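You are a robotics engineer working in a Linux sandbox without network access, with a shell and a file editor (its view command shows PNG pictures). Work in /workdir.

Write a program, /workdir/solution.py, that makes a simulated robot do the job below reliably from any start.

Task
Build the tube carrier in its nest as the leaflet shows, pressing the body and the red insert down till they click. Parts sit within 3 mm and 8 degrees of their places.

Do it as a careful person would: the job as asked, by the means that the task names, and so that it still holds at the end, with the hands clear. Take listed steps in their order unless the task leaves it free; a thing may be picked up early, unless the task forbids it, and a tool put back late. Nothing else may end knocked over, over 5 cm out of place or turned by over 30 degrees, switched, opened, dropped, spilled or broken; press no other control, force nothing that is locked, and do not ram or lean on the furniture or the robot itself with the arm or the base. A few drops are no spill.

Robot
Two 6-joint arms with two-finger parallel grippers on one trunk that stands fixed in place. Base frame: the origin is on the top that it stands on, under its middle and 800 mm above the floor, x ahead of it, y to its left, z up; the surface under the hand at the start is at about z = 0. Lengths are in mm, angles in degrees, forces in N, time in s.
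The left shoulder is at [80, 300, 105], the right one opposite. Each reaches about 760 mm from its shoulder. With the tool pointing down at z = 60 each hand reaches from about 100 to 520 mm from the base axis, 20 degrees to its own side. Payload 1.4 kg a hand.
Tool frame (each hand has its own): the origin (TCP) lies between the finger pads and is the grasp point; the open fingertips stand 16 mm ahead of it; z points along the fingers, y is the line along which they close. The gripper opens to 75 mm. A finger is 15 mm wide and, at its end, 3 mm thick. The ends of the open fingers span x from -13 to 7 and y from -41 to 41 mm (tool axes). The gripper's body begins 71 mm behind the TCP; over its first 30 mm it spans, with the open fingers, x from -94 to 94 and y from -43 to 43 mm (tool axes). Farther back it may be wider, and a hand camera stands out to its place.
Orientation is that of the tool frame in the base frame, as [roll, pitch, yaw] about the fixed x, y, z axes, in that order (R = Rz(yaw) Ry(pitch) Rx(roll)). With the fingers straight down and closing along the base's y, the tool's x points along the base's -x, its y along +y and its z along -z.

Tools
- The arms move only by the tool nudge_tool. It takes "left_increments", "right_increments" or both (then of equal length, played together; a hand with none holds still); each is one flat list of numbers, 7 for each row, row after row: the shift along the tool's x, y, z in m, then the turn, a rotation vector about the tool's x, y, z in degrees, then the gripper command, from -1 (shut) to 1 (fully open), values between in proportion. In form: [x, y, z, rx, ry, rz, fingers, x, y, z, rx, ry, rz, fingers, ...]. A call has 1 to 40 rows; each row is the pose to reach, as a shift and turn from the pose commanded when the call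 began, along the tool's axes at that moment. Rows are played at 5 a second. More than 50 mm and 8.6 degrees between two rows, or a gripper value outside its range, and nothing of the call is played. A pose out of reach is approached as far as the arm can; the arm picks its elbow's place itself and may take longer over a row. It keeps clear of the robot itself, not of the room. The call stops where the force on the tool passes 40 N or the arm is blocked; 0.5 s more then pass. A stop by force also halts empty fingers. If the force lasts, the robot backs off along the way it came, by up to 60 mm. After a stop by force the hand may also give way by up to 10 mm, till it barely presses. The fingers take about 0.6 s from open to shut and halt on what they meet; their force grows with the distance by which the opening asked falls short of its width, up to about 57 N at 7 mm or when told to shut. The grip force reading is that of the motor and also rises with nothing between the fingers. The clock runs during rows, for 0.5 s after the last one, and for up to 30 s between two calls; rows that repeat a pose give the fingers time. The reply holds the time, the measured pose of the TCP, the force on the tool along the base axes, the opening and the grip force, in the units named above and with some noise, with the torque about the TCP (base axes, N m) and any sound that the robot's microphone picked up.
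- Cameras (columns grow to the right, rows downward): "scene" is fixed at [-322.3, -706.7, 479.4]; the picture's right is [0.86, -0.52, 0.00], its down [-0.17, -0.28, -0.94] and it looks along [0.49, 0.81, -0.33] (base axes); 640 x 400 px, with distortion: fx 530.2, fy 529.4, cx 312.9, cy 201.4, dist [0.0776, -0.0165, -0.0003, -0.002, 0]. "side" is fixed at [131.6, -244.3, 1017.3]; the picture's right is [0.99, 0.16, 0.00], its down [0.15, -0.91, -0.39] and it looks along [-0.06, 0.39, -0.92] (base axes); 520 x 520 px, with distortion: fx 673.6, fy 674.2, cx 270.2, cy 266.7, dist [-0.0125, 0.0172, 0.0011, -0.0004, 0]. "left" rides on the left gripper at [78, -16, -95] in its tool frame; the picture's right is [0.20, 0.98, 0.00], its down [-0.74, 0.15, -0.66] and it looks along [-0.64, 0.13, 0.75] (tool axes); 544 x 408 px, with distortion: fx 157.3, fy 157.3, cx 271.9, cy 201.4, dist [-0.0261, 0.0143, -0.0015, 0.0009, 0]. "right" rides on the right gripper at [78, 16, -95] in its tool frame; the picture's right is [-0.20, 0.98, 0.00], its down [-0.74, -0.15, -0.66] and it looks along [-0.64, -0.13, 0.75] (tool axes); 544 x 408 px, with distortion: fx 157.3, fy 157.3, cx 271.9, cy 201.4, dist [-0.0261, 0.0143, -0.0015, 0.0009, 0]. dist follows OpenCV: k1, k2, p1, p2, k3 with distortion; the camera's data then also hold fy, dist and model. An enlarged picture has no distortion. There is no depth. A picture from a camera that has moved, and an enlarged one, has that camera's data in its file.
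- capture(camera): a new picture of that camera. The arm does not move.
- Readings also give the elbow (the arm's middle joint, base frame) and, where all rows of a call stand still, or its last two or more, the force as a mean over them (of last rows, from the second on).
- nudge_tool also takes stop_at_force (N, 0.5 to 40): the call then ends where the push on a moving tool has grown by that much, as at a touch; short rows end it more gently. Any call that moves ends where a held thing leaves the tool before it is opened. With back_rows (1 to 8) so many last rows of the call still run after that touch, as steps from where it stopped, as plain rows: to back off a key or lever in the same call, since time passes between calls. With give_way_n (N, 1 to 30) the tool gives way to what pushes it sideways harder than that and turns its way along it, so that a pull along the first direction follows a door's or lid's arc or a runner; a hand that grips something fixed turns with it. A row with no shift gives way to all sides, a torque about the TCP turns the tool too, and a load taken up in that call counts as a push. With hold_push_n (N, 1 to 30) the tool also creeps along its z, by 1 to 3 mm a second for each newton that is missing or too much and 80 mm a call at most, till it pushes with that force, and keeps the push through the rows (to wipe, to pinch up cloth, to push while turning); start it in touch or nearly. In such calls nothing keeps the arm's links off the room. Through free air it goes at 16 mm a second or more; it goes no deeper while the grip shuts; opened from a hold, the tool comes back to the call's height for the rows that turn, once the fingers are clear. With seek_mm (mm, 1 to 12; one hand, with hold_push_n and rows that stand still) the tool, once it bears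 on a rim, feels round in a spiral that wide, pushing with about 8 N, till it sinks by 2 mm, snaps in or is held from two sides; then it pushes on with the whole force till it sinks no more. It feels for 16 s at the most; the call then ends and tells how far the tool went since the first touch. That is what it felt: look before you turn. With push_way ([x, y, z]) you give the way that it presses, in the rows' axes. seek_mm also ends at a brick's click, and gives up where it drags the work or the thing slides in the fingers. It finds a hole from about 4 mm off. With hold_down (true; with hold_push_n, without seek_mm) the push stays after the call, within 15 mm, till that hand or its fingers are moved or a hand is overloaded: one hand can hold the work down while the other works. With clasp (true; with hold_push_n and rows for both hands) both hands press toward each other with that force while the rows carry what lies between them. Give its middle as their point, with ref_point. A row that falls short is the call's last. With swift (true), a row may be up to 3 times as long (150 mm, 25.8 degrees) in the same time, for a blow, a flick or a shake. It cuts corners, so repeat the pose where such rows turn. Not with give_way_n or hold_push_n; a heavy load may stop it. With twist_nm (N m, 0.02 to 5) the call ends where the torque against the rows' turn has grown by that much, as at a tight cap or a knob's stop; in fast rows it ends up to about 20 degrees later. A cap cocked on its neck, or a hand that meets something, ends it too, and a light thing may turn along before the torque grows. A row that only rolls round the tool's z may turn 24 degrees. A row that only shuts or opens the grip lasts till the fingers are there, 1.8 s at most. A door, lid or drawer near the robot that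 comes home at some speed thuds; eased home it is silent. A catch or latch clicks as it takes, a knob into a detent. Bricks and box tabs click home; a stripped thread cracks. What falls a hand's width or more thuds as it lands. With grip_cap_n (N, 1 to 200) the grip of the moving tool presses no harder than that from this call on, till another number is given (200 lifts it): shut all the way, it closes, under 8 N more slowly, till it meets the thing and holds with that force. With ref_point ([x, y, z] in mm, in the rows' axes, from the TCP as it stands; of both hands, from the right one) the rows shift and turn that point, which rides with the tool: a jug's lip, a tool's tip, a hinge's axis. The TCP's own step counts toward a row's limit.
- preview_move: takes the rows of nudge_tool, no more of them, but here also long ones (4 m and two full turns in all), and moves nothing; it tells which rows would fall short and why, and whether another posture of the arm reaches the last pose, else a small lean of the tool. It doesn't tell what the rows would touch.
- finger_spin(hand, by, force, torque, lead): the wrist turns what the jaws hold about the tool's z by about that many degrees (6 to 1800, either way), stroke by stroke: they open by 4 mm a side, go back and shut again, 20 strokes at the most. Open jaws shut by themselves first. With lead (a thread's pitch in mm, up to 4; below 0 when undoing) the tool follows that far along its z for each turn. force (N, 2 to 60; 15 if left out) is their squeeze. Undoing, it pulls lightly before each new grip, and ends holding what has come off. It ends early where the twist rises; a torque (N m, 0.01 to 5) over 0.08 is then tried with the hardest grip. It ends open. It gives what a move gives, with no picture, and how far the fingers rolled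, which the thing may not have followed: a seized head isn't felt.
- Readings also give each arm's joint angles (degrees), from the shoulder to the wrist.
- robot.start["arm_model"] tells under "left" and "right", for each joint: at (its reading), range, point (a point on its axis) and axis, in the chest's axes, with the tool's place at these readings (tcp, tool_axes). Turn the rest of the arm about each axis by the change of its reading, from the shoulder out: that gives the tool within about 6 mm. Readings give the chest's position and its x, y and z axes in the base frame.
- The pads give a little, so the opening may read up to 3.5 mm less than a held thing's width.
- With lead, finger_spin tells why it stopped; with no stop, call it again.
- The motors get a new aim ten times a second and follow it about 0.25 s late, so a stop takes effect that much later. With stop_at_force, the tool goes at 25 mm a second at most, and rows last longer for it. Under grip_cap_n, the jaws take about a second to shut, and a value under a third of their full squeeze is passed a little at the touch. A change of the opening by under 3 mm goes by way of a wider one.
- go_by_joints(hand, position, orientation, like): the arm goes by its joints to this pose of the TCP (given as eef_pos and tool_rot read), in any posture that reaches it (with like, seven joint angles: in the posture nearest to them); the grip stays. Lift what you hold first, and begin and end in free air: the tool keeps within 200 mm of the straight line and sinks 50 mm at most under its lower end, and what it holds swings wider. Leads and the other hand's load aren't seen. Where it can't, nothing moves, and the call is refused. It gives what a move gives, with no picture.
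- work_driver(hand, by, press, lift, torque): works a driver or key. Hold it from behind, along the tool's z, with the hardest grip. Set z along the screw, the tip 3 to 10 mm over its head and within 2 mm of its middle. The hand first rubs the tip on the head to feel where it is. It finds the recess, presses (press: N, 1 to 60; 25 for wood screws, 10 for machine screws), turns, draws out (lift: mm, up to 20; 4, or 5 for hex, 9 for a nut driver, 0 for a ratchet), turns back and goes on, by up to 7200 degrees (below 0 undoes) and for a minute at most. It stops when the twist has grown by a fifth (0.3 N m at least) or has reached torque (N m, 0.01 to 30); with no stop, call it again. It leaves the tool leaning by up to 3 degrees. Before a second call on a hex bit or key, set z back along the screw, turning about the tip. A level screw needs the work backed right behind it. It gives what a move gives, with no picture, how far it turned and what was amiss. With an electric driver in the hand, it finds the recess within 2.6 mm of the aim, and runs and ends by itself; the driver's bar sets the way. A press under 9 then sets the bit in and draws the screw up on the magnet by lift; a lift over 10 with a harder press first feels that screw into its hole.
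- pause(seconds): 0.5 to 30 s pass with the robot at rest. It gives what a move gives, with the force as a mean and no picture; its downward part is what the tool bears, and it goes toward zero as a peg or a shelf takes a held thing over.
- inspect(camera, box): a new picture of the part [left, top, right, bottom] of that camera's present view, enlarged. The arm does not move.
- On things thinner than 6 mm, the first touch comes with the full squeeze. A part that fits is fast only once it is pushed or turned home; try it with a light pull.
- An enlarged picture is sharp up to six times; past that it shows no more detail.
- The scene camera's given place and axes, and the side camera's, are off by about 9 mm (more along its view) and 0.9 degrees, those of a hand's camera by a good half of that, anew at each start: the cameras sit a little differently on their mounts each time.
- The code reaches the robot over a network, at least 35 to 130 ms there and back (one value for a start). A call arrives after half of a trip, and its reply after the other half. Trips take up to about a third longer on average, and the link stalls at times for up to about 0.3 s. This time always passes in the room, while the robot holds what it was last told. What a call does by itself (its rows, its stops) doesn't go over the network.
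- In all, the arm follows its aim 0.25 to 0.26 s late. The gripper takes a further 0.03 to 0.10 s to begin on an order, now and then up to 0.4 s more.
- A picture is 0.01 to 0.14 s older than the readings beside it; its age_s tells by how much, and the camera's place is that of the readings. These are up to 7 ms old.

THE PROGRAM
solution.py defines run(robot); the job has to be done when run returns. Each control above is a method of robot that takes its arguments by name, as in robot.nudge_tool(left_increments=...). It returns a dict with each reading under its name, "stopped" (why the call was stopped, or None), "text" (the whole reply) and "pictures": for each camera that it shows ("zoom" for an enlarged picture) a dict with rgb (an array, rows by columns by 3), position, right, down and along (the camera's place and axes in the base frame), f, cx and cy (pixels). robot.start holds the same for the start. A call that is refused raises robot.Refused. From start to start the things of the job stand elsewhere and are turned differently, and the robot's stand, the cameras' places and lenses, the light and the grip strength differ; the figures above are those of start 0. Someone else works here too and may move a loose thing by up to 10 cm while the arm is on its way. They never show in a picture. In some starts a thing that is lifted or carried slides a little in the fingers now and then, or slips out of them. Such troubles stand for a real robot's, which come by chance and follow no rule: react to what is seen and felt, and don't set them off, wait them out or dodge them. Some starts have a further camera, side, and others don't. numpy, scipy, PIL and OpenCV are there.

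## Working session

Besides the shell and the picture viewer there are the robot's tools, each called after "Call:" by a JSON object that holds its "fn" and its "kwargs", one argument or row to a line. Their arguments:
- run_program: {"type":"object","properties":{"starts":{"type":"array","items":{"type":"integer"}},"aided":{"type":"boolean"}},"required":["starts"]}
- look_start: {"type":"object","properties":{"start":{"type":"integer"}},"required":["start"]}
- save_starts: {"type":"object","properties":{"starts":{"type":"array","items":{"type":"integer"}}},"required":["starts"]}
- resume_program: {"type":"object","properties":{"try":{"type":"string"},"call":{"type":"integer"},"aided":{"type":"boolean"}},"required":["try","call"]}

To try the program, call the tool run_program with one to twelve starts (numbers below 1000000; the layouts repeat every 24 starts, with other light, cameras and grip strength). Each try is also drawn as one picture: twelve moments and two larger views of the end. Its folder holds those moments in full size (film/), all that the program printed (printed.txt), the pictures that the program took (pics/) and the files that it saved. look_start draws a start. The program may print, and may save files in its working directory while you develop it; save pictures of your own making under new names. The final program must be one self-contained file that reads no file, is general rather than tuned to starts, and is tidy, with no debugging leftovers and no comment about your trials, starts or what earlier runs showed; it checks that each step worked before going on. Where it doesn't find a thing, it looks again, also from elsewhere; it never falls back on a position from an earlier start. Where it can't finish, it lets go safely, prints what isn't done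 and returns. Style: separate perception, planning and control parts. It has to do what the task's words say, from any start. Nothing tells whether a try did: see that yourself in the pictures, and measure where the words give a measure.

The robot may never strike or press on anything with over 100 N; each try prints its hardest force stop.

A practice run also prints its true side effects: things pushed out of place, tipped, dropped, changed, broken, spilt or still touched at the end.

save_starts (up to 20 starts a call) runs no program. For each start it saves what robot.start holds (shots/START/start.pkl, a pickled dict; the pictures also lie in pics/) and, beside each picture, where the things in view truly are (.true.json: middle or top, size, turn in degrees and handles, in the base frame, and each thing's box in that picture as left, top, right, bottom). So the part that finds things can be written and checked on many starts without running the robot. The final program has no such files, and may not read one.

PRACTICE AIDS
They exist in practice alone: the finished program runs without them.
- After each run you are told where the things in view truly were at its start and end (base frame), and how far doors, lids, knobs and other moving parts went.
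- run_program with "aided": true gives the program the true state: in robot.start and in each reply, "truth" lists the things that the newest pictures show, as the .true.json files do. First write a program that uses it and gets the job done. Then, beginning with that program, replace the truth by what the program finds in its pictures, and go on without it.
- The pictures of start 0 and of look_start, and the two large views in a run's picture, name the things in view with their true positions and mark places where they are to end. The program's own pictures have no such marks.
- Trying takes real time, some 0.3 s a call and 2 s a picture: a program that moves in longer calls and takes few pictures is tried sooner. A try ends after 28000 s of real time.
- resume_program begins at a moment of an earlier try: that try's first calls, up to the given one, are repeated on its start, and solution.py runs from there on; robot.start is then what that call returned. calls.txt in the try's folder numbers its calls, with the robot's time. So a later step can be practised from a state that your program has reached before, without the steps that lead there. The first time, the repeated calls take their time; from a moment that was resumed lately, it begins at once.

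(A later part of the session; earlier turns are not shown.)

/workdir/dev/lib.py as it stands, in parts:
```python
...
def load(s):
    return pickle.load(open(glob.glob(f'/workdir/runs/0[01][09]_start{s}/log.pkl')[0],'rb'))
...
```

```bash
cd /workdir && cat src/i_job.py dev/mk.sh dev/hooks.py dev/debug.py dev/lib.py
```

```text
# ======================================================================================================
# The job
# ======================================================================================================

class Bench:
    """What is known of the table: loose parts, the nest with what is built in it, and obstacles."""

    def __init__(self):
        self.loose = {}
        self.built = {}
        self.leaflet = None
        self.trunk = Solid(SHAPES['trunk'], Pose(), (10, 10, 4), 2)
        self.clutter = []

    def knows(self, name):
        return name in self.loose or name in self.built

    def note(self, name, solid):
        (self.built if name == 'nest' else self.loose)[name] = solid

    def seat(self, name):
        """Where a part's underside belongs: on its host's axis, at its height over the nest's plate."""
        nest, host = self.built['nest'].pose, self.built[FITS[name].host].pose
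        return nest @ Pose((*nest.inner(host.p)[:2], FITS[name].seat))

    def obstacles(self, apart=None):
        things = trunk_obstacles(self.trunk.pose.p) + self.clutter + [self.leaflet] * (self.leaflet is not None)
        things += [Post(solid.pose.p, solid.shape.radius, solid.shape.height) for name, solid in self.loose.items() if name != apart]
        if apart != 'nest':
            things += [Post(solid.pose.p, solid.shape.radius, NEST_PLATE + solid.shape.height + (FITS[name].seat if name in FITS else 0))
                       for name, solid in self.built.items()]
        return things

    def is_vacant(self, point):
        """Whether a loose part could stand there."""
        return np.linalg.norm(point[:2]) > 40 and (self.leaflet is None or self.leaflet.distance(point) > 0)


class Builder:
    """Carries out the leaflet's steps, and checks each one."""

    def __init__(self, robot):
        self.left, self.right = Arm(robot, 'left'), Arm(robot, 'right')
        self.arm = self.left
        self.bench = Bench()

    def obstacles(self, apart=None):
        other = self.right if self.arm is self.left else self.left
        return self.bench.obstacles(apart) + other.planner.body(other.angles)

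    # ---- finding things

    def recognise(self, groups, wanted):
        """Has a close look at the sightings that may be one of the wanted things."""
        for hints in groups:
            missing = [name for name in wanted if not self.bench.knows(name)]
            likely = [hint for hint in hints if hint.name in missing and hint.score > hints[0].score - 0.15]
            if not likely or not self.bench.is_vacant(likely[0].base):
                continue
            known = [*self.bench.loose.values(), *self.bench.built.values()]
            if any(np.linalg.norm((solid.pose.p - hints[0].base)[:2]) < 18 for solid in known):
                continue
            name, solid = self.arm.eye.identify(hints)
            if name is not None and name not in self.bench.built:
                self.bench.note(name, solid)

    def survey(self, wanted):
        arm = self.arm
        arm.rise()
        arm.jaws = arm.FULL_OPENING
        for lookout in arm.planner.lookouts():
            if all(map(self.bench.knows, wanted)):
                return
            if arm.planner.clearance([lookout], arm.jaws, self.obstacles())[0] > 12 and arm.travel(lookout, self.obstacles()):
                arm.eye.calibrate()
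                self.recognise(sightings(arm.eye.wide()), wanted)
        missing = [name for name in wanted if not self.bench.knows(name)]
        if missing:
            raise Failure(f'cannot find the {" or the ".join(missing)}')

    # ---- picking up

    def choose_grip(self, name):
        planner, part, width = self.arm.planner, self.bench.loose[name], 2 * SHAPES[name].radius
        options = []
        for pitch in planner.PITCHES:
            hold = ideal_hold(name, pitch)
            pick = planner.approaches(hold, part.pose.p, width + GRIP_ROOM, self.obstacles(name))[0]
            place = planner.approaches(hold, self.bench.seat(name).p, width + GRIP_ROOM, self.obstacles('nest'))[0]
            options.append((min(pick[0], place[0]), min(pick[1], place[1]), hold, pick[2]))
        _, clearance, hold, pose = max(options, key=lambda option: option[0])
        if clearance < 0:
            raise Failure(f'no room to grip the {name}')
        return hold, pose

    def hover(self, pose):
        if not self.arm.travel(pose.shifted(max(TRAVEL_HEIGHT - pose.p[2], 15) * Z), self.obstacles()):
            raise Failure('the way is blocked')

    def pick(self, name):
        arm, bench = self.arm, self.bench
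        width = 2 * SHAPES[name].radius
        hold, pose = self.choose_grip(name)
        arm.jaws = width + GRIP_ROOM
        self.hover(pose)
        del bench.loose[name]
        self.recognise(sightings(arm.eye.wide()), [name])
        if name not in bench.loose:
            raise Failure(f'the {name} is gone')
        hold, pose = self.choose_grip(name)
        self.hover(pose)
        part, depth = bench.loose[name], FITS[name].grip_depth
        for gap, doubt in ((25, 12), (5, 6), (5, 3), (5, 3), (5, 3)):
            arm.settle(aligned(arm.pose, hold, part.pose.p + (depth + gap) * part.pose.axis, part.pose.axis), 0.6 if gap < 10 else 3)
            view = arm.eye.zoom([part], doubt + 4)
            part = best_fit(view, replace(part, slack=(5, 5, 5), lean_slack=2), doubt, 8, [arm.eye.fingers()])
            if part.support < 0.5:
                raise Failure(f'the {name} is gone')
            miss = part.pose.inner((arm.pose @ hold).p)
            if gap < 10 and np.hypot(*miss[:2]) < 1.0:
                break
        goal = aligned(arm.pose, hold, part.pose.p, part.pose.axis)
        if not arm.feel(goal.p - arm.pose.p, 6):
            raise Failure('the fingers met something')
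        arm.settle(goal, 0.7, tries=2)
        arm.set_jaws(0, grip_cap_n=30)
        del bench.loose[name]
        held = replace(part, pose=arm.pose.inverse() @ part.pose)
        arm.line(arm.pose.shifted(20 * part.pose.axis))
        held = self.check_hold(held)
        arm.rise()
        return held

    def check_hold(self, held):
        arm = self.arm
        solid = replace(held, pose=arm.pose @ held.pose, slack=(3, 3, 3), lean_slack=3)
        solid = best_fit(arm.eye.zoom([solid], 8), solid, 5, 6, [arm.eye.fingers()])
        if solid.support < 0.4:
            raise Dropped('dropped')
        return replace(solid, pose=arm.pose.inverse() @ solid.pose)

    # ---- putting in

    def look_at_nest(self, held, doubt):
        """Measures the stack in the nest, and the part in the fingers, in one picture."""
        arm, bench = self.arm, self.bench
        names = [name for name in bench.built if 'body' not in bench.built or name not in ('ring', 'capsule')]
        stack = [replace(bench.built[name], slack=(0.5, 0.5, 0.3), lean_slack=0.3) for name in names]
        stack[0] = replace(stack[0], slack=(5, 5, 5), lean_slack=2)
        carried = [replace(held, pose=arm.pose @ held.pose, slack=(1.5, 1.5, 1.5), lean_slack=1.5)] if held else []
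        view = arm.eye.zoom(stack + carried, doubt + 2)
        fingers = [arm.eye.fingers()]
        if held:
            carried = refine(view, search(view, carried, 3, 3, fingers), fingers)
            held = replace(carried[0], pose=arm.pose.inverse() @ carried[0].pose)
        stack = refine(view, search(view, stack, doubt, doubt, fingers + carried), fingers + carried)
        stack = refine(view, search(view, stack, 1.5, 3, fingers + carried), fingers + carried)
        bench.built.update(zip(names, stack))
        return held

    def place(self, name, held):
        arm, bench, fit = self.arm, self.bench, FITS[name]
        width = 2 * SHAPES[name].radius
        _, clearance, pose = arm.planner.approaches(held.pose, bench.seat(name).p, width + GRIP_ROOM, self.obstacles('nest'))[0]
        self.hover(pose)
        self.look_at_nest(None, 30 if name == 'foot' else 12)
        for gap, doubt in ((15, 6), (3, 4), (3, 2), (3, 2), (3, 2), (3, 2), (3, 2)):
            seat = bench.seat(name)
            arm.settle(aligned(arm.pose, held.pose, seat.outer((fit.mouth - fit.seat + gap) * Z), seat.axis), 0.3 if gap < 10 else 2)
            held = self.look_at_nest(held, doubt)
            miss = bench.seat(name).inner((arm.pose @ held.pose).p)
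            if gap < 10 and np.hypot(*miss[:2]) < 0.5:
                break
        seat = bench.seat(name)
        depth = max(0, SHAPES[name].height - fit.grip_depth)
        rest = max(0, fit.mouth - fit.seat - depth + 1)
        arm.feel(seat.outer(rest * Z) - (arm.pose @ held.pose).p - 2 * seat.axis * (rest == 0), 4, 1.5)
        held = self.look_at_nest(held, 3)
        if fit.clicks:
            clicks = arm.clicks
            for _ in range(8):
                arm.line(arm.pose.shifted(-4 * seat.axis), 1)
                if arm.clicks > clicks:
                    break
            held = self.look_at_nest(held, 4)
        arm.set_jaws(width + 10)
        arm.line(arm.pose.shifted(30 * seat.axis))
        bench.built[name] = Solid(SHAPES[name], bench.seat(name))
        self.look_at_nest(None, 6)
        arm.rise()

    def build(self):
        self.bench.leaflet = find_leaflet(self.arm.eye.wide())
        self.survey(('nest', *ORDER))
        for name in ORDER:
            self.place(name, self.pick(name))


def run(robot):
    Builder(robot).build()
#!/bin/bash
cd /workdir
if [ "$1" = final ]; then cat src/*.py > solution.py; else
 (cat src/*.py; echo; echo "_HOOKS = r'''"; cat dev/hooks.py $1; echo "'''"; cat dev/debug.py) > solution.py; fi
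python -m py_compile solution.py && wc -l solution.py
for m in ('survey', 'pick', 'place'): _trace(Builder, m)
_trace(Eye, 'calibrate', lambda e, r: print('  mount', e.mount.p, 'trust %.2f' % e.trust))
_trace(Eye, 'identify', lambda e, r, hints: print('  #%d identify' % _N[0], [(h.name, round(h.score, 2)) for h in hints], hints[0].base, '->', r[1] and _sol(r[1])))
_trace(Builder, 'choose_grip', lambda b, r, n: print('  grip', b.arm.planner.stance(r[1])))
_trace(Builder, 'check_hold', lambda b, r, h: print('  #%d hold' % _N[0], _sol(r), 'expected', h.pose.p))
def _nest(b, r, held, doubt):
    n = b.bench.built['nest']
    print('  #%d' % _N[0], _sol(n), ' | '.join('%s %s %.2f' % (k, n.pose.inner(s.pose.p), s.support) for k, s in b.bench.built.items() if k != 'nest'))
    if r:
        w = b.arm.pose @ r.pose; seat = b.bench.seat(_name(r))
        print('      held', _sol(r), 'from seat', seat.inner(w.p), 'lean', np.degrees(w.axis @ seat.R)[:2])
_trace(Builder, 'look_at_nest', _nest)
_best_fit = best_fit
def best_fit(view, solid, across, along, others=()):
    r = _best_fit(view, solid, across, along, others)
    if others: print('  #%d fit' % _N[0], _sol(r), 'in tool', others[0].pose.inner(r.pose.p))
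    return r


# ---------------- debugging harness (dev builds only)
import pickle, traceback, time as _time, builtins
np.set_printoptions(precision=2, suppress=True, linewidth=200)
_LOG = []; _N = [0]; _T = [0.0]
class _Rec:
    def __init__(self, robot):
        self.robot = robot; self.start = robot.start; self.Refused = robot.Refused
        _LOG.append(('start', {}, robot.start))
    def __getattr__(self, name):
        def f(**kw):
            r = getattr(self.robot, name)(**kw)
            _LOG.append((name, kw, r)); _N[0] += 1
            if 'time' in r and r['time'] is not None: _T[0] = r['time']
            if name == 'nudge_tool':
                side = 'left' if 'left_increments' in kw else 'right'
                rows = np.reshape(kw[side + '_increments'], (-1, 7))
                extra = {k: v for k, v in r.items() if not k.startswith(('left_', 'right_', 'chest')) and k not in ('time', 'text', 'pictures', 'truth') and v is not None and 'joints allow' not in k}
                print('   #%d t%.0f %s n%d d%s g%.0f %s -> p%s F%s op%.1f %s' % (_N[0], r['time'], side[0], len(rows), rows[-1, :3] * 1000, (rows[-1, 6] + 1) * 37.5,
                      {k: v for k, v in kw.items() if 'increments' not in k} or '', np.array(r[side + '_eef_pos']), np.array(r[side + '_wrist_force']), r[side + '_opening'], extra or ''))
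            return r
        return f
def _name(solid):
    return next((n for n, s in SHAPES.items() if s is solid.shape), 'fingers')
def _draw(view, solids, others=(), k=1.0):
    im = cv2.resize((255 * (np.clip(view.rgb[:, :, ::-1], 0, 255) / 255) ** .75).astype('uint8'), None, fx=k, fy=k)
    for s in solids:
        P, T = s.outline(view, [o for o in (*solids, *others) if o is not s])
        if len(P) == 0: continue
        uv = view.project(P); off, cl = find_edges(view, uv, view.normals(P, T), 2)
        for p, o, w in zip(uv, off, cl):
            cv2.circle(im, (int(p[0] * k * 16), int(p[1] * k * 16)), 12, (0, 255, 0) if w > .3 and abs(o) < 1 else (0, 255, 255), -1, cv2.LINE_AA, 4)
    return im
_FITS = {}
_refine = refine
def refine(view, solids, others=(), **kw):
    out = _refine(view, solids, others, **kw)
    _FITS.setdefault(_N[0], (view, []))[1].append((out, others))
    return out
def _flush():
    for n, (view, fits) in sorted(_FITS.items()):
        best = {}
        for out, others in fits:
            key = tuple(map(_name, out))
            if key not in best or len(out) > 1 or out[0].support >= best[key][0][0].support: best[key] = (out, others)
        top = max(s.support for out, _ in best.values() for s in out)
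        show = [v for v in best.values() if any(len(v[1]) for v in best.values()) or v[0][0].support == top]
        solids = [s for out, _ in show for s in out]
        others = [o for _, os in show for o in os if _name(o) == 'fingers'][:1]
        im = _draw(view, solids, others)
        txt = '#%d ' % n + ' '.join('%s %.2f' % (_name(s)[:4], s.support) for s in solids)
        cv2.putText(im, txt, (3, 16), 0, .55, (0, 0, 0), 3); cv2.putText(im, txt, (3, 16), 0, .55, (255, 255, 255), 1)
        cv2.imwrite('fit_%03d.jpg' % n, im)
    _FITS.clear()
def _trace(cls, meth, after=None):
    old = getattr(cls, meth)
    def new(self, *a, **kw):
        if after is None: print('== %s %s t%.0f' % (meth, ' '.join(x for x in a if isinstance(x, str)), _T[0]))
        try:
            r = old(self, *a, **kw)
        except Failure as e:
            print('!! %s in %s: %s' % (type(e).__name__, meth, e)); raise
        if after: after(self, r, *a, **kw)
        return r
    setattr(cls, meth, new)
def _sol(s): return '%s p%s lean%s sup %.2f' % (_name(s), s.pose.p, np.degrees(s.pose.axis[:2]), s.support)
exec(_HOOKS)
_run = run
def run(robot):
    t0 = _time.time()
    try:
        _run(_Rec(robot))
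    except Exception:
        print(traceback.format_exc())
    finally:
        _flush()
        pickle.dump(_LOG, open('log.pkl', 'wb'))
        print('\n' * 3 + 'END calls %d pics %d t %.0f real %.0f' % (_N[0], sum(n in ('capture', 'inspect') for n, _, _ in _LOG), _T[0], _time.time() - t0))
import glob, pickle, sys, time
for _f in sorted(glob.glob('/workdir/src/*.py')):
    exec(compile(open(_f).read(), _f, 'exec'))
np.set_printoptions(precision=2, suppress=True, linewidth=200)
def load(s):
    return pickle.load(open(glob.glob(f'/workdir/runs/0[01][09]_start{s}/log.pkl')[0],'rb'))
def reading(r, side='left'):
    return Pose(r[side+'_eef_pos'], Rotation.from_euler('xyz', r[side+'_tool_rot'], degrees=True).as_matrix())
def given(pic):
    return Pose(pic['position'], np.array([pic['right'], pic['down'], pic['along']]).T)
def draw(view, solids, others=(), size=400, gamma=.8):
    pts=[]; 
    for s in solids:
        P,T=s.outline(view,[o for o in (*solids,*others) if o is not s])
        if len(P)==0: continue
        uv=view.project(P); off,cl=find_edges(view,uv,view.normals(P,T),2); pts.append((uv,off,cl))
    uv,off,cl=(np.concatenate(x) for x in zip(*pts))
    lo=uv.min(0); hi=uv.max(0); mid=(lo+hi)/2; half=(hi-lo).max()/2*1.15+4; k=size/2/half
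    M=np.array([[k,0,size/2-k*mid[0]],[0,k,size/2-k*mid[1]]])
    im=cv2.warpAffine((255*(view.rgb[:,:,::-1]/255)**gamma).astype('uint8'),M,(size,size),flags=cv2.INTER_CUBIC)
    for p,o,w in zip(uv,off,cl):
        q=M@np.r_[p,1]
        cv2.circle(im,(int(q[0]*16),int(q[1]*16)),14,(0,255,0) if w>.3 and abs(o)<1 else (0,255,255),-1,cv2.LINE_AA,4)
    return im
def label(im,t):
    cv2.putText(im,t,(3,14),0,.45,(0,0,0),3); cv2.putText(im,t,(3,14),0,.45,(255,255,255),1); return im
def sheet(ims,n,path='/workdir/dev/a.png'):
    ims=list(ims)+[np.zeros_like(ims[0])]*(-len(ims)%n)
    cv2.imwrite(path,np.vstack([np.hstack(ims[i:i+n]) for i in range(0,len(ims),n)]))
def wide_view(pic, hand, mount, opening=75):
    v=View(pic,hand@mount); f=Fingers(opening)
    for side in (-1,1): v.cover(hand.outer(f.surface(side)))
    v.cover(hand.outer([(x,y,z) for x in (-94,7) for y in (-45,45) for z in (-62,-101)]))
    return v
def survey_views(s):
    mounts={s:Pose(*m) for s,m in pickle.load(open('/workdir/dev/mounts.pkl','rb')).items()}
    L=load(s); st=L[0][2]
    views=[wide_view(st['pictures']['left'],reading(st),mounts[s])]
    for n,k,r in L:
        if n=='nudge_tool': hand=reading(r)
        if n=='capture': views.append(wide_view(r['pictures']['left'],hand,mounts[s]))
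    return {t['name'].split()[-1]:t for t in st['truth']},views
```

```bash
cd /workdir; grep -n heard runs/011_start14/printed.txt | cut -c1-250; echo; sed -n '/== place body/,$p' runs/011_start14/printed.txt | cut -c1-260
```

```text
250:   #211 t215 l n4 d[0.05 0.02 4.  ] g0  -> p[185.1  97.   53. ] F[ 0.8  0.1 14.2] op31.8 {"left joints allow a turn about the tool's z of": [120.0, -120.0], 'heard': 'snap'}
336:   #284 t292 l n5 d[ 0.06 -0.04  4.  ] g0  -> p[183.9  97.6  68.5] F[-0.7 -0.1 21.4] op26.0 {"left joints allow a turn about the tool's z of": [120.0, -120.0], 'heard': 'snap'}
339:   #286 t294 l n2 d[-0.  0. -0.] g37  -> p[184.   97.9  69.8] F[-0.1  0.3  0.4] op36.9 {"left joints allow a turn about the tool's z of": [120.0, -120.0], 'heard': 'pop'}

== place body t186
   #184 t189 l n13 d[  80.6  -170.65   -3.08] g0  -> p[187.5  98.5 106.6] F[ 0.   0.  -0.6] op31.8 {"left joints allow a turn about the tool's z of": [120.0, -120.0]}
  #185 nest p[183.87  99.63  12.23] lean[-0.71  0.41] sup 0.75 foot [ 1.21 -1.07 -2.3 ] 0.74 | ring [ 1.29 -0.75  6.7 ] 0.34 | capsule [ 1.21 -0.43  6.8 ] 0.35
   #186 t191 l n2 d[ 1.02 -2.62 30.4 ] g0  -> p[186.2  96.9  78.1] F[0.4 0.1 0.7] op31.8 {"left joints allow a turn about the tool's z of": [120.0, -120.0]}
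   #187 t192 l n1 d[ 1.9  -0.43  1.88] g0  -> p[184.3  98.1  75. ] F[-0.2 -1.2 -0.7] op31.8 {"left joints allow a turn about the tool's z of": [120.0, -120.0]}
  #188 nest p[183.3   98.47  11.58] lean[-0.65  0.75] sup 0.87 foot [ 1.32 -1.22 -2.26] 0.89 | ring [ 1.57 -0.94  6.75] 0.49 | capsule [ 1.48 -0.62  6.85] 0.35
      held body p[ 1.07  0.11 29.77] lean[0.12 0.08] sup 0.85 from seat [-0.35  0.99 16.63] lean [ 0.05 -0.4 ]
   #189 t193 l n1 d[-0.93 -0.2  11.41] g0  -> p[184.5  97.1  65.6] F[-0.9 -0.3  1.3] op31.8 {"left joints allow a turn about the tool's z of": [120.0, -120.0]}
   #190 t194 l n1 d[-0.04  0.24  2.01] g0  -> p[184.4  97.4  61.2] F[0.5 0.1 0. ] op31.8 {"left joints allow a turn about the tool's z of": [120.0, -120.0]}
   #191 t195 l n1 d[-0.42  0.18 -2.39] g0  -> p[184.5  98.1  62.7] F[-0.3  0.9  0.1] op31.8 {"left joints allow a turn about the tool's z of": [120.0, -120.0]}
   #192 t196 l n1 d[-0.93 -0.29 -0.88] g0  -> p[184.6  96.3  65. ] F[-0.5  0.9 -1.2] op31.8 {"left joints allow a turn about the tool's z of": [120.0, -120.0]}
  #193 nest p[183.26  99.11  11.49] lean[-0.37  0.73] sup 0.87 foot [ 1.37 -1.23 -2.27] 0.84 | ring [ 1.59 -0.39  6.67] 0.63 | capsule [ 1.5  -0.07  6.78] 0.35
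      held body p[ 1.05  0.13 29.76] lean[0.13 0.06] sup 0.84 from seat [-0.22 -2.17  6.7 ] lean [-0.28  0.2 ]
   #194 t198 l n1 d[1.55 1.41 1.5 ] g0  -> p[185.6  96.5  65. ] F[ 0.3 -0.1  0.6] op31.8 {"left joints allow a turn about the tool's z of": [120.0, -120.0]}
   #195 t198 l n1 d[1.92 0.45 1.49] g0  -> p[184.9  98.8  62.9] F[ 0.2 -1.5 -0.5] op31.8 {"left joints allow a turn about the tool's z of": [120.0, -120.0]}
   #196 t199 l n1 d[-0.43 -0.18 -0.57] g0  -> p[185.3  98.4  62.4] F[-0.3 -1.3 -0.5] op31.8 {"left joints allow a turn about the tool's z of": [120.0, -120.0]}
   #197 t200 l n1 d[ 0.11 -0.3  -1.08] g0  -> p[185.1  98.6  62.6] F[-0.3 -1.1 -0.1] op31.8 {"left joints allow a turn about the tool's z of": [120.0, -120.0]}
  #198 nest p[183.95  99.22  11.39] lean[-0.41  0.56] sup 0.85 foot [ 1.34 -1.24 -2.2 ] 0.84 | ring [ 1.56 -0.41  6.74] 0.63 | capsule [ 1.48 -0.09  6.85] 0.35
      held body p[ 1.03  0.15 29.76] lean[0.16 0.04] sup 0.87 from seat [-0.63  0.26  4.44] lean [0.26 0.14]
   #199 t202 l n1 d[-0.54  0.24 -0.76] g0  -> p[185.2  98.9  62.6] F[-0.2  0.3 -1. ] op31.8 {"left joints allow a turn about the tool's z of": [120.0, -120.0]}
   #200 t202 l n1 d[-0.74 -0.01 -0.76] g0  -> p[185.7  97.9  64. ] F[ 0.3 -0.9 -0.8] op31.8 {"left joints allow a turn about the tool's z of": [120.0, -120.0]}
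   #201 t203 l n1 d[0.38 0.11 0.63] g0  -> p[185.8  98.6  63.4] F[-0.3 -0.4 -0.5] op31.8 {"left joints allow a turn about the tool's z of": [120.0, -120.0]}
   #202 t204 l n1 d[-0.16 -0.35  0.03] g0  -> p[185.4  98.5  63.5] F[-0.1 -0.3 -0.1] op31.8 {"left joints allow a turn about the tool's z of": [120.0, -120.0]}
  #203 nest p[183.57  99.1   11.4 ] lean[-0.58  0.5 ] sup 0.85 foot [ 1.3  -1.22 -2.17] 0.81 | ring [ 1.53 -0.39  6.77] 0.63 | capsule [ 1.45 -0.07  6.88] 0.35
      held body p[ 1.    0.17 29.77] lean[0.19 0.02] sup 0.85 from seat [0.29 0.4  5.3 ] lean [ 0.2  -0.04]
   #204 t206 l n5 d[-0.22 -0.44  7.3 ] g0 {'stop_at_force': 4} -> p[185.6  98.2  58.1] F[-0.6  0.2  0.2] op31.8 {"left joints allow a turn about the tool's z of": [120.0, -120.0]}
  #205 nest p[183.66  98.94  11.03] lean[-0.58  0.65] sup 0.83 foot [ 1.29 -1.23 -2.08] 0.84 | ring [ 1.53 -0.4   6.87] 0.63 | capsule [ 1.44 -0.08  6.97] 0.35
      held body p[ 1.04  0.16 29.74] lean[0.16 0.  ] sup 0.88 from seat [0.43 0.11 0.3 ] lean [-0.02  0.11]
   #206 t208 l n4 d[0.   0.01 4.  ] g0  -> p[185.3  98.   57.5] F[-0.5 -1.2  4.6] op31.8 {"left joints allow a turn about the tool's z of": [120.0, -120.0]}
   #207 t210 l n4 d[0.01 0.01 4.  ] g0  -> p[184.9  97.6  57.2] F[ 1.4 -1.7  5.6] op31.8 {"left joints allow a turn about the tool's z of": [120.0, -120.0]}
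   #208 t211 l n4 d[0.03 0.02 4.  ] g0  -> p[185.6  97.6  56.9] F[-0.1 -0.4  9.6] op31.8 {"left joints allow a turn about the tool's z of": [120.0, -120.0]}
   #209 t212 l n4 d[0.03 0.01 4.  ] g0  -> p[185.1  97.1  56.7] F[-0.3 -0.9 12.3] op31.8 {"left joints allow a turn about the tool's z of": [120.0, -120.0]}
   #210 t214 l n4 d[0.05 0.02 4.  ] g0  -> p[185.3  97.5  55.6] F[ 0.9  0.5 14.6] op31.8 {"left joints allow a turn about the tool's z of": [120.0, -120.0]}
   #211 t215 l n4 d[0.05 0.02 4.  ] g0  -> p[185.1  97.   53. ] F[ 0.8  0.1 14.2] op31.8 {"left joints allow a turn about the tool's z of": [120.0, -120.0], 'heard': 'snap'}
   #212 t216 l n4 d[0.05 0.02 4.  ] g0  -> p[185.2  96.2  52.3] F[ 0.2 -0.6 18.1] op31.8 {"left joints allow a turn about the tool's z of": [120.0, -120.0]}
   #213 t218 l n4 d[0.07 0.02 4.  ] g0  -> p[185.1  96.   52. ] F[ 0.  -0.4 22.5] op31.8 {"left joints allow a turn about the tool's z of": [120.0, -120.0]}
  #214 nest p[183.42  98.27  10.  ] lean[-0.66  0.74] sup 0.81 foot [ 0.92 -1.13 -2.14] 0.83 | ring [ 1.16 -0.31  6.8 ] 0.63 | capsule [1.07 0.01 6.9 ] 0.35
      held body p[ 1.35  0.22 28.96] lean[-0.67 -0.17] sup 0.88 from seat [ 0.6  -1.66 -4.03] lean [-0.    0.18]
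   #215 t220 l n2 d[ 0.  0. -0.] g43  -> p[185.4  97.2  52.6] F[-0.7 -0.3 -0.6] op43.0 {"left joints allow a turn about the tool's z of": [120.0, -120.0]}
   #216 t221 l n2 d[ -0.46  -0.22 -30.  ] g43  -> p[184.6  98.4  53.1] F[ 0.1  0.8 -0.5] op43.0 {"left joints allow a turn about the tool's z of": [120.0, -120.0]}
  #217 nest p[184.02  97.76   7.88] lean[0.13 0.07] sup 0.55 foot [ 1.05 -0.59 -2.32] 0.72 | ring [0.45 0.27 8.93] 0.63 | capsule [0.37 0.6  9.03] 0.35 | body [ 0.66 -0.19 16.64] 0.88
   #218 t223 l n3 d[  0.18   0.   -51.9 ] g43  -> p[184.5  99.4 104.6] F[-0.2 -0.5 -0.8] op43.0 {"left joints allow a turn about the tool's z of": [120.0, -120.0]}
== pick insert t223
  grip [201.71 -37.7   35.29   0.     0.  ]
   #219 t226 l n4 d[46.23 71.18 -0.56] g43  -> p[219.8 174.4 107.3] F[ 0.2 -0.6 -0.5] op43.0 {"left joints allow a turn about the tool's z of": [120.0, -120.0]}
  #221 identify [('ring', 0.96), ('body', 0.95), ('insert', 0.94), ('foot', 0.89), ('nest', 0.64)] [229. 172.   0.] -> insert p[224.57 174.67   0.43] lean[-0.32 -0.14] sup 0.82
  grip [207.28 -37.31  37.93   0.     0.  ]
   #222 t230 l n1 d[-4.1   3.1   2.35] g43  -> p[223.  176.4 104.6] F[-0.6  0.7 -1.4] op43.0 {"left joints allow a turn about the tool's z of": [120.0, -120.0]}
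   #223 t231 l n2 d[-2.78 -0.8  35.16] g43  -> p[226.7 172.2  71.6] F[ 1.8 -0.8  0.3] op43.0 {"left joints allow a turn about the tool's z of": [120.0, -120.0]}
   #224 t232 l n1 d[2.92 0.27 2.15] g43  -> p[224.2 174.8  67.7] F[ 1.1 -0.3  0.8] op43.0 {"left joints allow a turn about the tool's z of": [120.0, -120.0]}
  #225 fit insert p[224.49 173.74   0.1 ] lean[-0.41 -0.01] sup 0.78 in tool [-0.87 -0.79 67.6 ]
   #226 t233 l n1 d[-1.1  -0.92 18.6 ] g43  -> p[225.5 173.1  50.3] F[-0.5  0.8 -0.2] op43.0 {"left joints allow a turn about the tool's z of": [120.0, -120.0]}
   #227 t234 l n1 d[ 0.97 -0.33  1.19] g43  -> p[224.9 173.3  49. ] F[0.6 0.  0.1] op43.0 {"left joints allow a turn about the tool's z of": [130.0, -120.0]}
  #228 fit insert p[223.72 173.08   0.24] lean[-0.43 -0.1 ] sup 0.71 in tool [ 1.06 -1.15 48.75]
   #229 t235 l n1 d[ 0.54 -1.18 -0.25] g43  -> p[223.1 173.1  48.2] F[ 1.1 -0.1  0.5] op43.0 {"left joints allow a turn about the tool's z of": [130.0, -120.0]}
   #230 t236 l n1 d[-0.77  0.07 -1.04] g43  -> p[223.2 173.2  48.5] F[-0.4 -1.  -0.3] op43.0 {"left joints allow a turn about the tool's z of": [130.0, -120.0]}
   #231 t237 l n1 d[-0.75 -0.07 -0.74] g43  -> p[224.3 173.2  48.9] F[ 1.5 -0.6  0.7] op43.0 {"left joints allow a turn about the tool's z of": [130.0, -120.0]}
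   #232 t237 l n1 d[ 0.13 -0.74 -0.35] g43  -> p[223.9 172.5  48.9] F[-0.4 -0.8 -0.5] op43.0 {"left joints allow a turn about the tool's z of": [130.0, -120.0]}
  #233 fit insert p[224.03 172.92   0.02] lean[-0.44 -0.13] sup 0.69 in tool [ 0.49 -0.1  48.88]
   #234 t240 l n6 d[-0.1   0.05 11.38] g43 {'stop_at_force': 6} -> p[224.1 172.1  40.7] F[-0.3 -0.1  0.5] op43.0 {"left joints allow a turn about the tool's z of": [130.0, -120.0]}
   #235 t241 l n1 d[0.27 0.34 3.18] g43  -> p[223.9 172.9  36.6] F[-0.4 -0.1 -0.1] op43.0 {"left joints allow a turn about the tool's z of": [120.0, -120.0]}
   #236 t241 l n1 d[-0.42 -0.14 -0.92] g43  -> p[223.8 173.   36.7] F[-0.1  0.  -0.9] op43.0 {"left joints allow a turn about the tool's z of": [120.0, -120.0]}
   #237 t243 l n2 d[0. 0. 0.] g0 {'grip_cap_n': 30} -> p[224.2 171.9  36.6] F[-0.6  0.7 -0.2] op26.0 {"left joints allow a turn about the tool's z of": [120.0, -120.0]}
   #238 t244 l n1 d[  0.02  -0.03 -20.  ] g0  -> p[223.4 172.9  54.9] F[ 0.5  0.  -0.5] op26.0 {"left joints allow a turn about the tool's z of": [120.0, -120.0]}
  #239 fit insert p[223.1  173.42  18.74] lean[-0.14  0.04] sup 0.73 in tool [ 0.43  0.04 36.16]
  #239 hold insert p[ 0.43  0.04 36.16] lean[0.34 0.25] sup 0.73 expected [ 0.88  0.52 36.58]
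   #240 t246 l n3 d[  0.17   0.26 -50.1 ] g0  -> p[223.2 173.3 104.8] F[-0.2  0.1 -0.9] op26.0 {"left joints allow a turn about the tool's z of": [120.0, -120.0]}
== place insert t246
   #241 t247 l n4 d[-16.39 -83.82  -0.72] g0  -> p[185.   95.7 106.8] F[ 0.5 -0.7  0.5] op26.0 {"left joints allow a turn about the tool's z of": [120.0, -120.0]}
  #242 nest p[184.05  98.91  12.18] lean[-0.49  0.49] sup 0.88 foot [ 0.66 -0.96 -2.58] 0.82 | ring [ 0.48 -0.91  4.62] 0.63 | capsule [ 0.39 -0.58  4.73] 0.35 | body [ 0.46 -0.68 16.18] 0.52
   #243 t249 l n1 d[ 2.89  0.49 -2.56] g0  -> p[184.5  97.6 107.8] F[-0.4  0.7 -1. ] op26.0 {"left joints allow a turn about the tool's z of": [120.0, -120.0]}
  #244 nest p[184.11  99.88  12.49] lean[-0.54  0.21] sup 0.88 foot [ 0.69 -0.99 -2.7 ] 0.71 | ring [ 0.43 -1.85  4.31] 0.63 | capsule [ 0.34 -1.53  4.41] 0.35 | body [ 0.54 -0.73 15.92] 0.66
      held insert p[ 0.39  0.05 36.29] lean[0.26 0.21] sup 0.61 from seat [ 0.47 -1.27 33.01] lean [ 0.24 -0.09]
   #245 t251 l n1 d[ 1.37  0.17 10.02] g0  -> p[183.2  99.3  99. ] F[ 1.1 -0.8  1.2] op26.0 {"left joints allow a turn about the tool's z of": [120.0, -120.0]}
   #246 t251 l n1 d[-0.76  0.44  1.22] g0  -> p[183.7  99.4  98.6] F[ 0.1 -0.5 -0.8] op26.0 {"left joints allow a turn about the tool's z of": [120.0, -120.0]}
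   #247 t252 l n1 d[-0.58 -0.03  0.82] g0  -> p[184.3  98.5  98.4] F[-0.4 -0.3  0.8] op26.0 {"left joints allow a turn about the tool's z of": [120.0, -120.0]}
   #248 t253 l n1 d[ 0.51 -0.07  0.61] g0  -> p[184.4  99.   97.1] F[0.9 0.4 0.5] op26.0 {"left joints allow a turn about the tool's z of": [120.0, -120.0]}
  #249 nest p[184.75  97.78   8.29] lean[-0.22 -0.14] sup 0.53 foot [ 0.84 -0.73 -2.82] 0.55 | ring [-0.22  0.29  8.52] 0.63 | capsule [-0.31  0.61  8.62] 0.35 | body [ 0.69 -0.48 15.69] 0.86
      held insert p[ 0.35  0.06 36.3 ] lean[0.29 0.23] sup 0.61 from seat [-0.37  2.15 26.51] lean [-0.68  0.51]
   #250 t255 l n1 d[-2.5  -0.65  3.53] g0  -> p[185.   98.2  93.6] F[ 0.   0.7 -0.6] op26.0 {"left joints allow a turn about the tool's z of": [120.0, -120.0]}
   #251 t256 l n1 d[-1.53 -0.7  -0.  ] g0  -> p[185.3  97.2  93.2] F[-0.3 -0.1 -0.7] op26.0 {"left joints allow a turn about the tool's z of": [120.0, -120.0]}
   #252 t256 l n1 d[-0.52 -0.42 -0.39] g0  -> p[186.   94.8  93. ] F[-0.4  0.9  0.2] op26.0 {"left joints allow a turn about the tool's z of": [120.0, -120.0]}
   #253 t257 l n1 d[ 1.89  0.25 -0.57] g0  -> p[186.   95.3  93.2] F[ 0.3 -0.2  0.5] op26.0 {"left joints allow a turn about the tool's z of": [120.0, -120.0]}
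  #254 nest p[184.61  99.4   11.5 ] lean[-0.59 -0.14] sup 0.82 foot [ 0.85 -1.02 -3.06] 0.67 | ring [-0.06 -1.34  5.32] 0.63 | capsule [-0.15 -1.02  5.42] 0.35 | body [ 0.75 -0.9  15.12] 0.71
      held insert p[ 0.36  0.06 36.28] lean[0.29 0.2 ] sup 0.59 from seat [ 0.96 -2.37 19.41] lean [ 0.61 -0.09]
   #255 t259 l n1 d[ 2.82  0.12 -3.56] g0  -> p[185.1  96.8  97.5] F[-0.1  0.3  0.1] op26.0 {"left joints allow a turn about the tool's z of": [120.0, -120.0]}
   #256 t260 l n1 d[1.04 0.07 0.71] g0  -> p[184.2  98.4  96.5] F[0.5 0.1 0. ] op26.0 {"left joints allow a turn about the tool's z of": [120.0, -120.0]}
   #257 t260 l n1 d[-0.79  0.01 -0.28] g0  -> p[183.4  98.9  96.8] F[ 0.1  1.  -0.8] op26.0 {"left joints allow a turn about the tool's z of": [120.0, -120.0]}
   #258 t261 l n1 d[-1.64  0.42  0.02] g0  -> p[184.8  98.4  97.5] F[-1.3  0.9 -1. ] op26.0 {"left joints allow a turn about the tool's z of": [120.0, -120.0]}
  #259 nest p[184.93  99.82  10.94] lean[-0.6  -0.59] sup 0.76 foot [ 0.92 -1.15 -3.43] 0.68 | ring [-0.38 -1.71  5.9 ] 0.63 | capsule [-0.46 -1.39  6.  ] 0.35 | body [ 0.91 -1.16 14.29] 0.83
      held insert p[ 0.37  0.06 36.28] lean[0.28 0.19] sup 0.59 from seat [-0.27  0.94 24.29] lean [-0.02  0.42]
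   #260 t263 l n1 d[-1.17 -0.4   1.3 ] g0  -> p[184.6  97.   95.7] F[-0.3  0.8 -0.4] op26.0 {"left joints allow a turn about the tool's z of": [120.0, -120.0]}
   #261 t264 l n1 d[-0.08  0.54 -0.49] g0  -> p[185.1  96.5  96.6] F[-0.9  1.1 -0.7] op26.0 {"left joints allow a turn about the tool's z of": [120.0, -120.0]}
   #262 t265 l n1 d[0.6  0.36 0.42] g0  -> p[185.9  96.8  96.4] F[-1.   0.7 -0.3] op26.0 {"left joints allow a turn about the tool's z of": [120.0, -120.0]}
   #263 t265 l n1 d[ 0.77 -0.47  0.2 ] g0  -> p[185.5  96.8  96.4] F[-0.1  0.2  0.8] op26.0 {"left joints allow a turn about the tool's z of": [120.0, -120.0]}
  #264 nest p[184.43  99.32  11.23] lean[-0.83 -0.53] sup 0.84 foot [ 1.05 -1.13 -3.85] 0.70 | ring [ 0.14 -1.22  5.59] 0.63 | capsule [ 0.06 -0.89  5.69] 0.35 | body [ 1.17 -1.27 13.38] 0.86
      held insert p[ 0.36  0.06 36.28] lean[0.3  0.19] sup 0.60 from seat [ 0.85  0.24 22.89] lean [ 0.22 -0.2 ]
   #265 t267 l n1 d[ 0.44 -0.9  -0.11] g0  -> p[183.9  97.8  96.1] F[-0.1 -1.  -0.2] op26.0 {"left joints allow a turn about the tool's z of": [120.0, -120.0]}
   #266 t268 l n1 d[-1.25 -0.07 -0.41] g0  -> p[183.9  97.7  96.1] F[0.4 0.1 0.4] op26.0 {"left joints allow a turn about the tool's z of": [120.0, -120.0]}
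   #267 t268 l n1 d[-1.17 -0.02 -0.41] g0  -> p[184.3  97.2  96.6] F[-0.5  1.  -1.1] op26.0 {"left joints allow a turn about the tool's z of": [120.0, -120.0]}
   #268 t269 l n1 d[-0.54 -0.1   0.1 ] g0  -> p[184.3  97.1  96.6] F[ 0.6  0.  -0.6] op26.0 {"left joints allow a turn about the tool's z of": [120.0, -120.0]}
  #269 nest p[183.98  99.08  11.69] lean[-0.88 -0.39] sup 0.86 foot [ 1.16 -1.2  -4.17] 0.70 | ring [ 0.6  -1.    5.12] 0.63 | capsule [ 0.51 -0.67  5.22] 0.35 | body [ 1.37 -1.47 12.67] 0.87
      held insert p[ 0.35  0.06 36.27] lean[0.29 0.19] sup 0.57 from seat [ 0.12  0.72 22.64] lean [ 0.03 -0.16]
   #270 t271 l n1 d[-0.45 -0.44 -0.37] g0  -> p[184.7  95.1  97.5] F[ 0.   0.6 -0.5] op26.0 {"left joints allow a turn about the tool's z of": [120.0, -120.0]}
   #271 t272 l n1 d[1.46 0.26 0.55] g0  -> p[184.8  95.2  97. ] F[-0.1  0.   0.1] op26.0 {"left joints allow a turn about the tool's z of": [120.0, -120.0]}
   #272 t273 l n1 d[1.43 0.13 0.05] g0  -> p[184.1  96.3  96.6] F[ 0.6 -1.4  0.3] op26.0 {"left joints allow a turn about the tool's z of": [120.0, -120.0]}
   #273 t273 l n1 d[ 0.13  0.15 -0.35] g0  -> p[183.9  96.5  96.7] F[ 0.  -0.5 -0.4] op26.0 {"left joints allow a turn about the tool's z of": [120.0, -120.0]}
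  #274 nest p[183.68  99.17  12.19] lean[-0.54  0.04] sup 0.84 foot [ 1.18 -1.21 -4.39] 0.68 | ring [ 0.86 -1.12  4.62] 0.63 | capsule [ 0.78 -0.8   4.72] 0.35 | body [ 1.42 -1.61 12.13] 0.84
      held insert p[ 0.36  0.06 36.27] lean[0.29 0.19] sup 0.61 from seat [-0.32 -0.32 22.24] lean [-0.33 -0.36]
   #275 t278 l n17 d[-0.08  0.16 24.24] g0 {'stop_at_force': 4} -> p[184.7  97.   75.1] F[ 1.1 -1.   0.7] op26.0 {"left joints allow a turn about the tool's z of": [120.0, -120.0]}
  #276 nest p[184.81  98.77  11.22] lean[-0.7  -0.83] sup 0.62 foot [ 1.11 -1.05 -4.32] 0.68 | ring [-0.25 -0.65  5.6 ] 0.63 | capsule [-0.34 -0.32  5.7 ] 0.35 | body [ 1.5  -1.16 12.25] 0.91
      held insert p[ 0.66 -0.04 36.08] lean[-0.02  0.31] sup 0.58 from seat [-1.    0.59  1.81] lean [-0.07  0.56]
   #277 t281 l n5 d[-0.01 -0.05  4.  ] g0  -> p[184.4  97.   70.9] F[0.3 1.4 0.4] op26.0 {"left joints allow a turn about the tool's z of": [120.0, -120.0]}
   #278 t282 l n5 d[ 0.01 -0.05  4.  ] g0  -> p[184.5  96.9  69.8] F[ 1.  -0.3  3.8] op26.0 {"left joints allow a turn about the tool's z of": [120.0, -120.0]}
   #279 t284 l n5 d[ 0.01 -0.05  4.  ] g0  -> p[184.7  97.   69.3] F[ 0.  -1.1  9. ] op26.0 {"left joints allow a turn about the tool's z of": [120.0, -120.0]}
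   #280 t286 l n5 d[ 0.01 -0.05  4.  ] g0  -> p[184.5  96.9  69.2] F[ 0.7 -1.  11.9] op26.0 {"left joints allow a turn about the tool's z of": [120.0, -120.0]}
   #281 t287 l n5 d[ 0.01 -0.05  4.  ] g0  -> p[184.3  97.1  69. ] F[-0.4  0.2 13.8] op26.0 {"left joints allow a turn about the tool's z of": [120.0, -120.0]}
   #282 t289 l n5 d[ 0.03 -0.04  4.  ] g0  -> p[184.2  97.3  68.8] F[ 0.1 -0.8 16.8] op26.0 {"left joints allow a turn about the tool's z of": [120.0, -120.0]}
   #283 t290 l n5 d[ 0.05 -0.04  4.  ] g0  -> p[184.1  97.4  68.7] F[ 0.2 -1.2 18.3] op26.0 {"left joints allow a turn about the tool's z of": [120.0, -120.0]}
   #284 t292 l n5 d[ 0.06 -0.04  4.  ] g0  -> p[183.9  97.6  68.5] F[-0.7 -0.1 21.4] op26.0 {"left joints allow a turn about the tool's z of": [120.0, -120.0], 'heard': 'snap'}
  #285 nest p[184.33  98.85  10.43] lean[-1.06  0.31] sup 0.82 foot [ 0.7  -1.03 -4.26] 0.65 | ring [ 0.28 -0.83  6.38] 0.63 | capsule [ 0.19 -0.51  6.48] 0.35 | body [ 0.89 -1.37 12.37] 0.94
      held insert p[ 0.7   0.02 35.92] lean[0.03 0.18] sup 0.60 from seat [-0.26  0.2  -3.86] lean [-0.4   0.47]
   #286 t294 l n2 d[-0.  0. -0.] g37  -> p[184.   97.9  69.8] F[-0.1  0.3  0.4] op36.9 {"left joints allow a turn about the tool's z of": [120.0, -120.0], 'heard': 'pop'}
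   #287 t295 l n2 d[ -0.57   0.24 -29.99] g37  -> p[184.3  97.6  70.7] F[0.2 0.8 0.6] op36.9 {"left joints allow a turn about the tool's z of": [120.0, -120.0]}
  #288 nest p[184.5   99.24  10.06] lean[ 0.1  -0.16] sup 0.58 foot [ 0.68 -0.6  -4.33] 0.61 | ring [-0.01 -1.18  6.76] 0.63 | capsule [-0.1  -0.86  6.85] 0.35 | body [ 0.57 -1.14 12.21] 0.79 | insert [-0.45 -0.11 25.4 ] 0.71
   #289 t298 l n2 d[  0.12   0.66 -34.29] g37  -> p[184.6  97.4 103.6] F[-0.7  0.5 -0.5] op36.9 {"left joints allow a turn about the tool's z of": [120.0, -120.0]}



END calls 289 pics 82 t 298 real 584
```

View /workdir/start0/pics/000_scene.png

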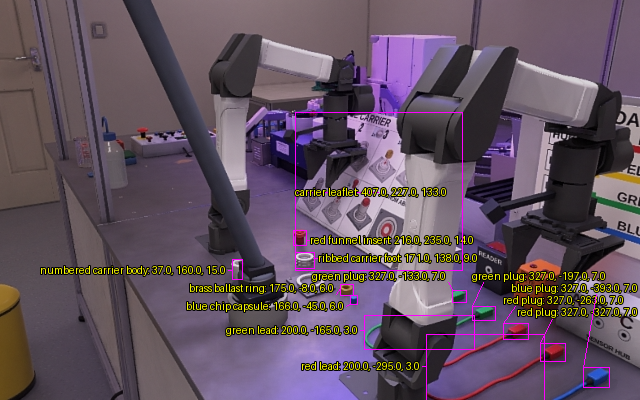

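```bash
cd /workdir && ls runs/011_start14 | tr '\n' ' ' | cut -c1-1500; echo; ls runs/011_start14/film; python - <<'E'
import pickle
L=pickle.load(open('runs/011_start14/log.pkl','rb'))
for n in (211,284,286): print(L[n][2]['text']); print()
E
cat runs/011_start14/*.json 2>/dev/null | head -50; ls runs/003_start4 runs/003_start4/pics | head -60
```

```text
calls.txt film film.png fit_003.jpg fit_005.jpg fit_006.jpg fit_007.jpg fit_010.jpg fit_011.jpg fit_012.jpg fit_015.jpg fit_019.jpg fit_024.jpg fit_027.jpg fit_033.jpg fit_036.jpg fit_039.jpg fit_044.jpg fit_049.jpg fit_052.jpg fit_057.jpg fit_059.jpg fit_062.jpg fit_066.jpg fit_069.jpg fit_074.jpg fit_078.jpg fit_083.jpg fit_086.jpg fit_088.jpg fit_093.jpg fit_098.jpg fit_103.jpg fit_105.jpg fit_108.jpg fit_112.jpg fit_116.jpg fit_121.jpg fit_126.jpg fit_129.jpg fit_132.jpg fit_137.jpg fit_142.jpg fit_147.jpg fit_152.jpg fit_157.jpg fit_162.jpg fit_164.jpg fit_167.jpg fit_171.jpg fit_174.jpg fit_177.jpg fit_182.jpg fit_185.jpg fit_188.jpg fit_193.jpg fit_198.jpg fit_203.jpg fit_205.jpg fit_214.jpg fit_217.jpg fit_221.jpg fit_225.jpg fit_228.jpg fit_233.jpg fit_239.jpg fit_242.jpg fit_244.jpg fit_249.jpg fit_254.jpg fit_259.jpg fit_264.jpg fit_269.jpg fit_274.jpg fit_276.jpg fit_285.jpg fit_288.jpg log.pkl pics printed.txt solution.py 

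00_0s.png
01_18s.png
02_43s.png
03_59s.png
04_77s.png
05_98s.png
06_118s.png
07_148s.png
08_175s.png
09_208s.png
10_259s.png
11_298s.png
time: 215.0
left_eef_pos: [185.1, 97.0, 53.0]
left_tool_rot: [-179.9, 1.4, 122.4]
left_wrist_force: [0.8, 0.1, 14.2]
left_moment: [0.17, 0.09, -0.01]
left_opening: 31.8
left_grip_force: 29.7
left_joint angles: [58.2, 3.4, 0.0, 117.6, 57.7, 89.9, 0.6]
left_elbow: [79.9, 269.5, 370.0]
right_eef_pos: [396.7, -296.7, 118.7]
right_tool_rot: [179.8, -2.3, 179.9]
right_wrist_force: [0.3, -0.1, -0.1]
right_moment: [0.01, 0.01, -0.03]
right_opening: 74.9
right_grip_force: 0.0
right_joint angles: [0.4, 26.7, 0.0, 73.4, 82.2, 89.8, 0.5]
right_elbow: [199.7, -300.3, 337.7]
left joints allow a turn about the tool's z of: [120.0, -120.0]
chest position: [0.1, 0.0, 105.0]
chest axes: [[1.0, 0.0, 0.0001], [0.0, 1.0, 0.0001], [-0.0001, -0.0001, 1.0]]
heard: snap

time: 291.8
left_eef_pos: [183.9, 97.6, 68.5]
left_tool_rot: [179.0, 1.4, 122.0]
left_wrist_force: [-0.7, -0.1, 21.4]
left_moment: [0.01, 0.15, 0.04]
left_opening: 26.0
left_grip_force: 28.6
left_joint angles: [59.0, 2.3, 0.0, 115.0, 61.4, 91.0, 1.0]
left_elbow: [80.0, 274.1, 368.1]
right_eef_pos: [396.7, -296.7, 118.7]
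right_tool_rot: [179.8, -2.3, 179.9]
right_wrist_force: [0.3, 1.1, 0.6]
right_moment: [0.01, -0.02, -0.02]
right_opening: 74.9
right_grip_force: 0.0
right_joint angles: [0.4, 26.7, 0.0, 73.4, 82.2, 89.8, 0.5]
right_elbow: [199.7, -300.3, 337.7]
left joints allow a turn about the tool's z of: [120.0, -120.0]
chest position: [0.1, 0.0, 105.0]
chest axes: [[1.0, 0.0, 0.0001], [0.0, 1.0, 0.0001], [-0.0001, -0.0001, 1.0]]
heard: snap

time: 294.0
left_eef_pos: [184.0, 97.9, 69.8]
left_tool_rot: [179.1, 1.4, 122.0]
left_wrist_force: [-0.1, 0.3, 0.4]
left_mean force: [0.1, 0.3, 0.11]
left_moment: [0.01, 0.01, 0.02]
left_opening: 36.9
left_grip_force: 0.0
left_joint angles: [59.0, 2.1, 0.0, 114.9, 61.6, 90.9, 1.0]
left_elbow: [77.8, 272.3, 371.2]
right_eef_pos: [396.7, -296.7, 118.7]
right_tool_rot: [179.8, -2.3, 179.9]
right_wrist_force: [0.2, 0.2, 0.0]
right_mean force: [0.07, -0.01, 0.08]
right_moment: [0.02, 0.0, -0.01]
right_opening: 74.9
right_grip_force: 0.0
right_joint angles: [0.4, 26.7, 0.0, 73.4, 82.2, 89.8, 0.5]
right_elbow: [199.7, -300.3, 337.7]
left joints allow a turn about the tool's z of: [120.0, -120.0]
chest position: [0.1, 0.0, 105.0]
chest axes: [[1.0, 0.0, 0.0], [0.0, 1.0, 0.0], [0.0, 0.0, 1.0]]
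heard: pop

runs/003_start4:
film
film.png
pics
printed.txt
solution.py

runs/003_start4/pics:
000_left.json
000_left.png
000_right.json
000_right.png
000_scene.json
000_scene.png
000_side.json
000_side.png
```

```bash
cd /workdir && python - <<'E'
import cv2, numpy as np
ims=[cv2.imread('runs/011_start14/fit_%03d.jpg'%n) for n in (205,214,217,242,276,285,288,274)]
ims=[cv2.resize(i,(544,408)) for i in ims]
cv2.imwrite('dev/a.png',np.vstack([np.hstack(ims[i:i+3]+[np.zeros_like(ims[0])]*(3-len(ims[i:i+3]))) for i in (0,3,6)]))
E
```

```text
(no output)
```

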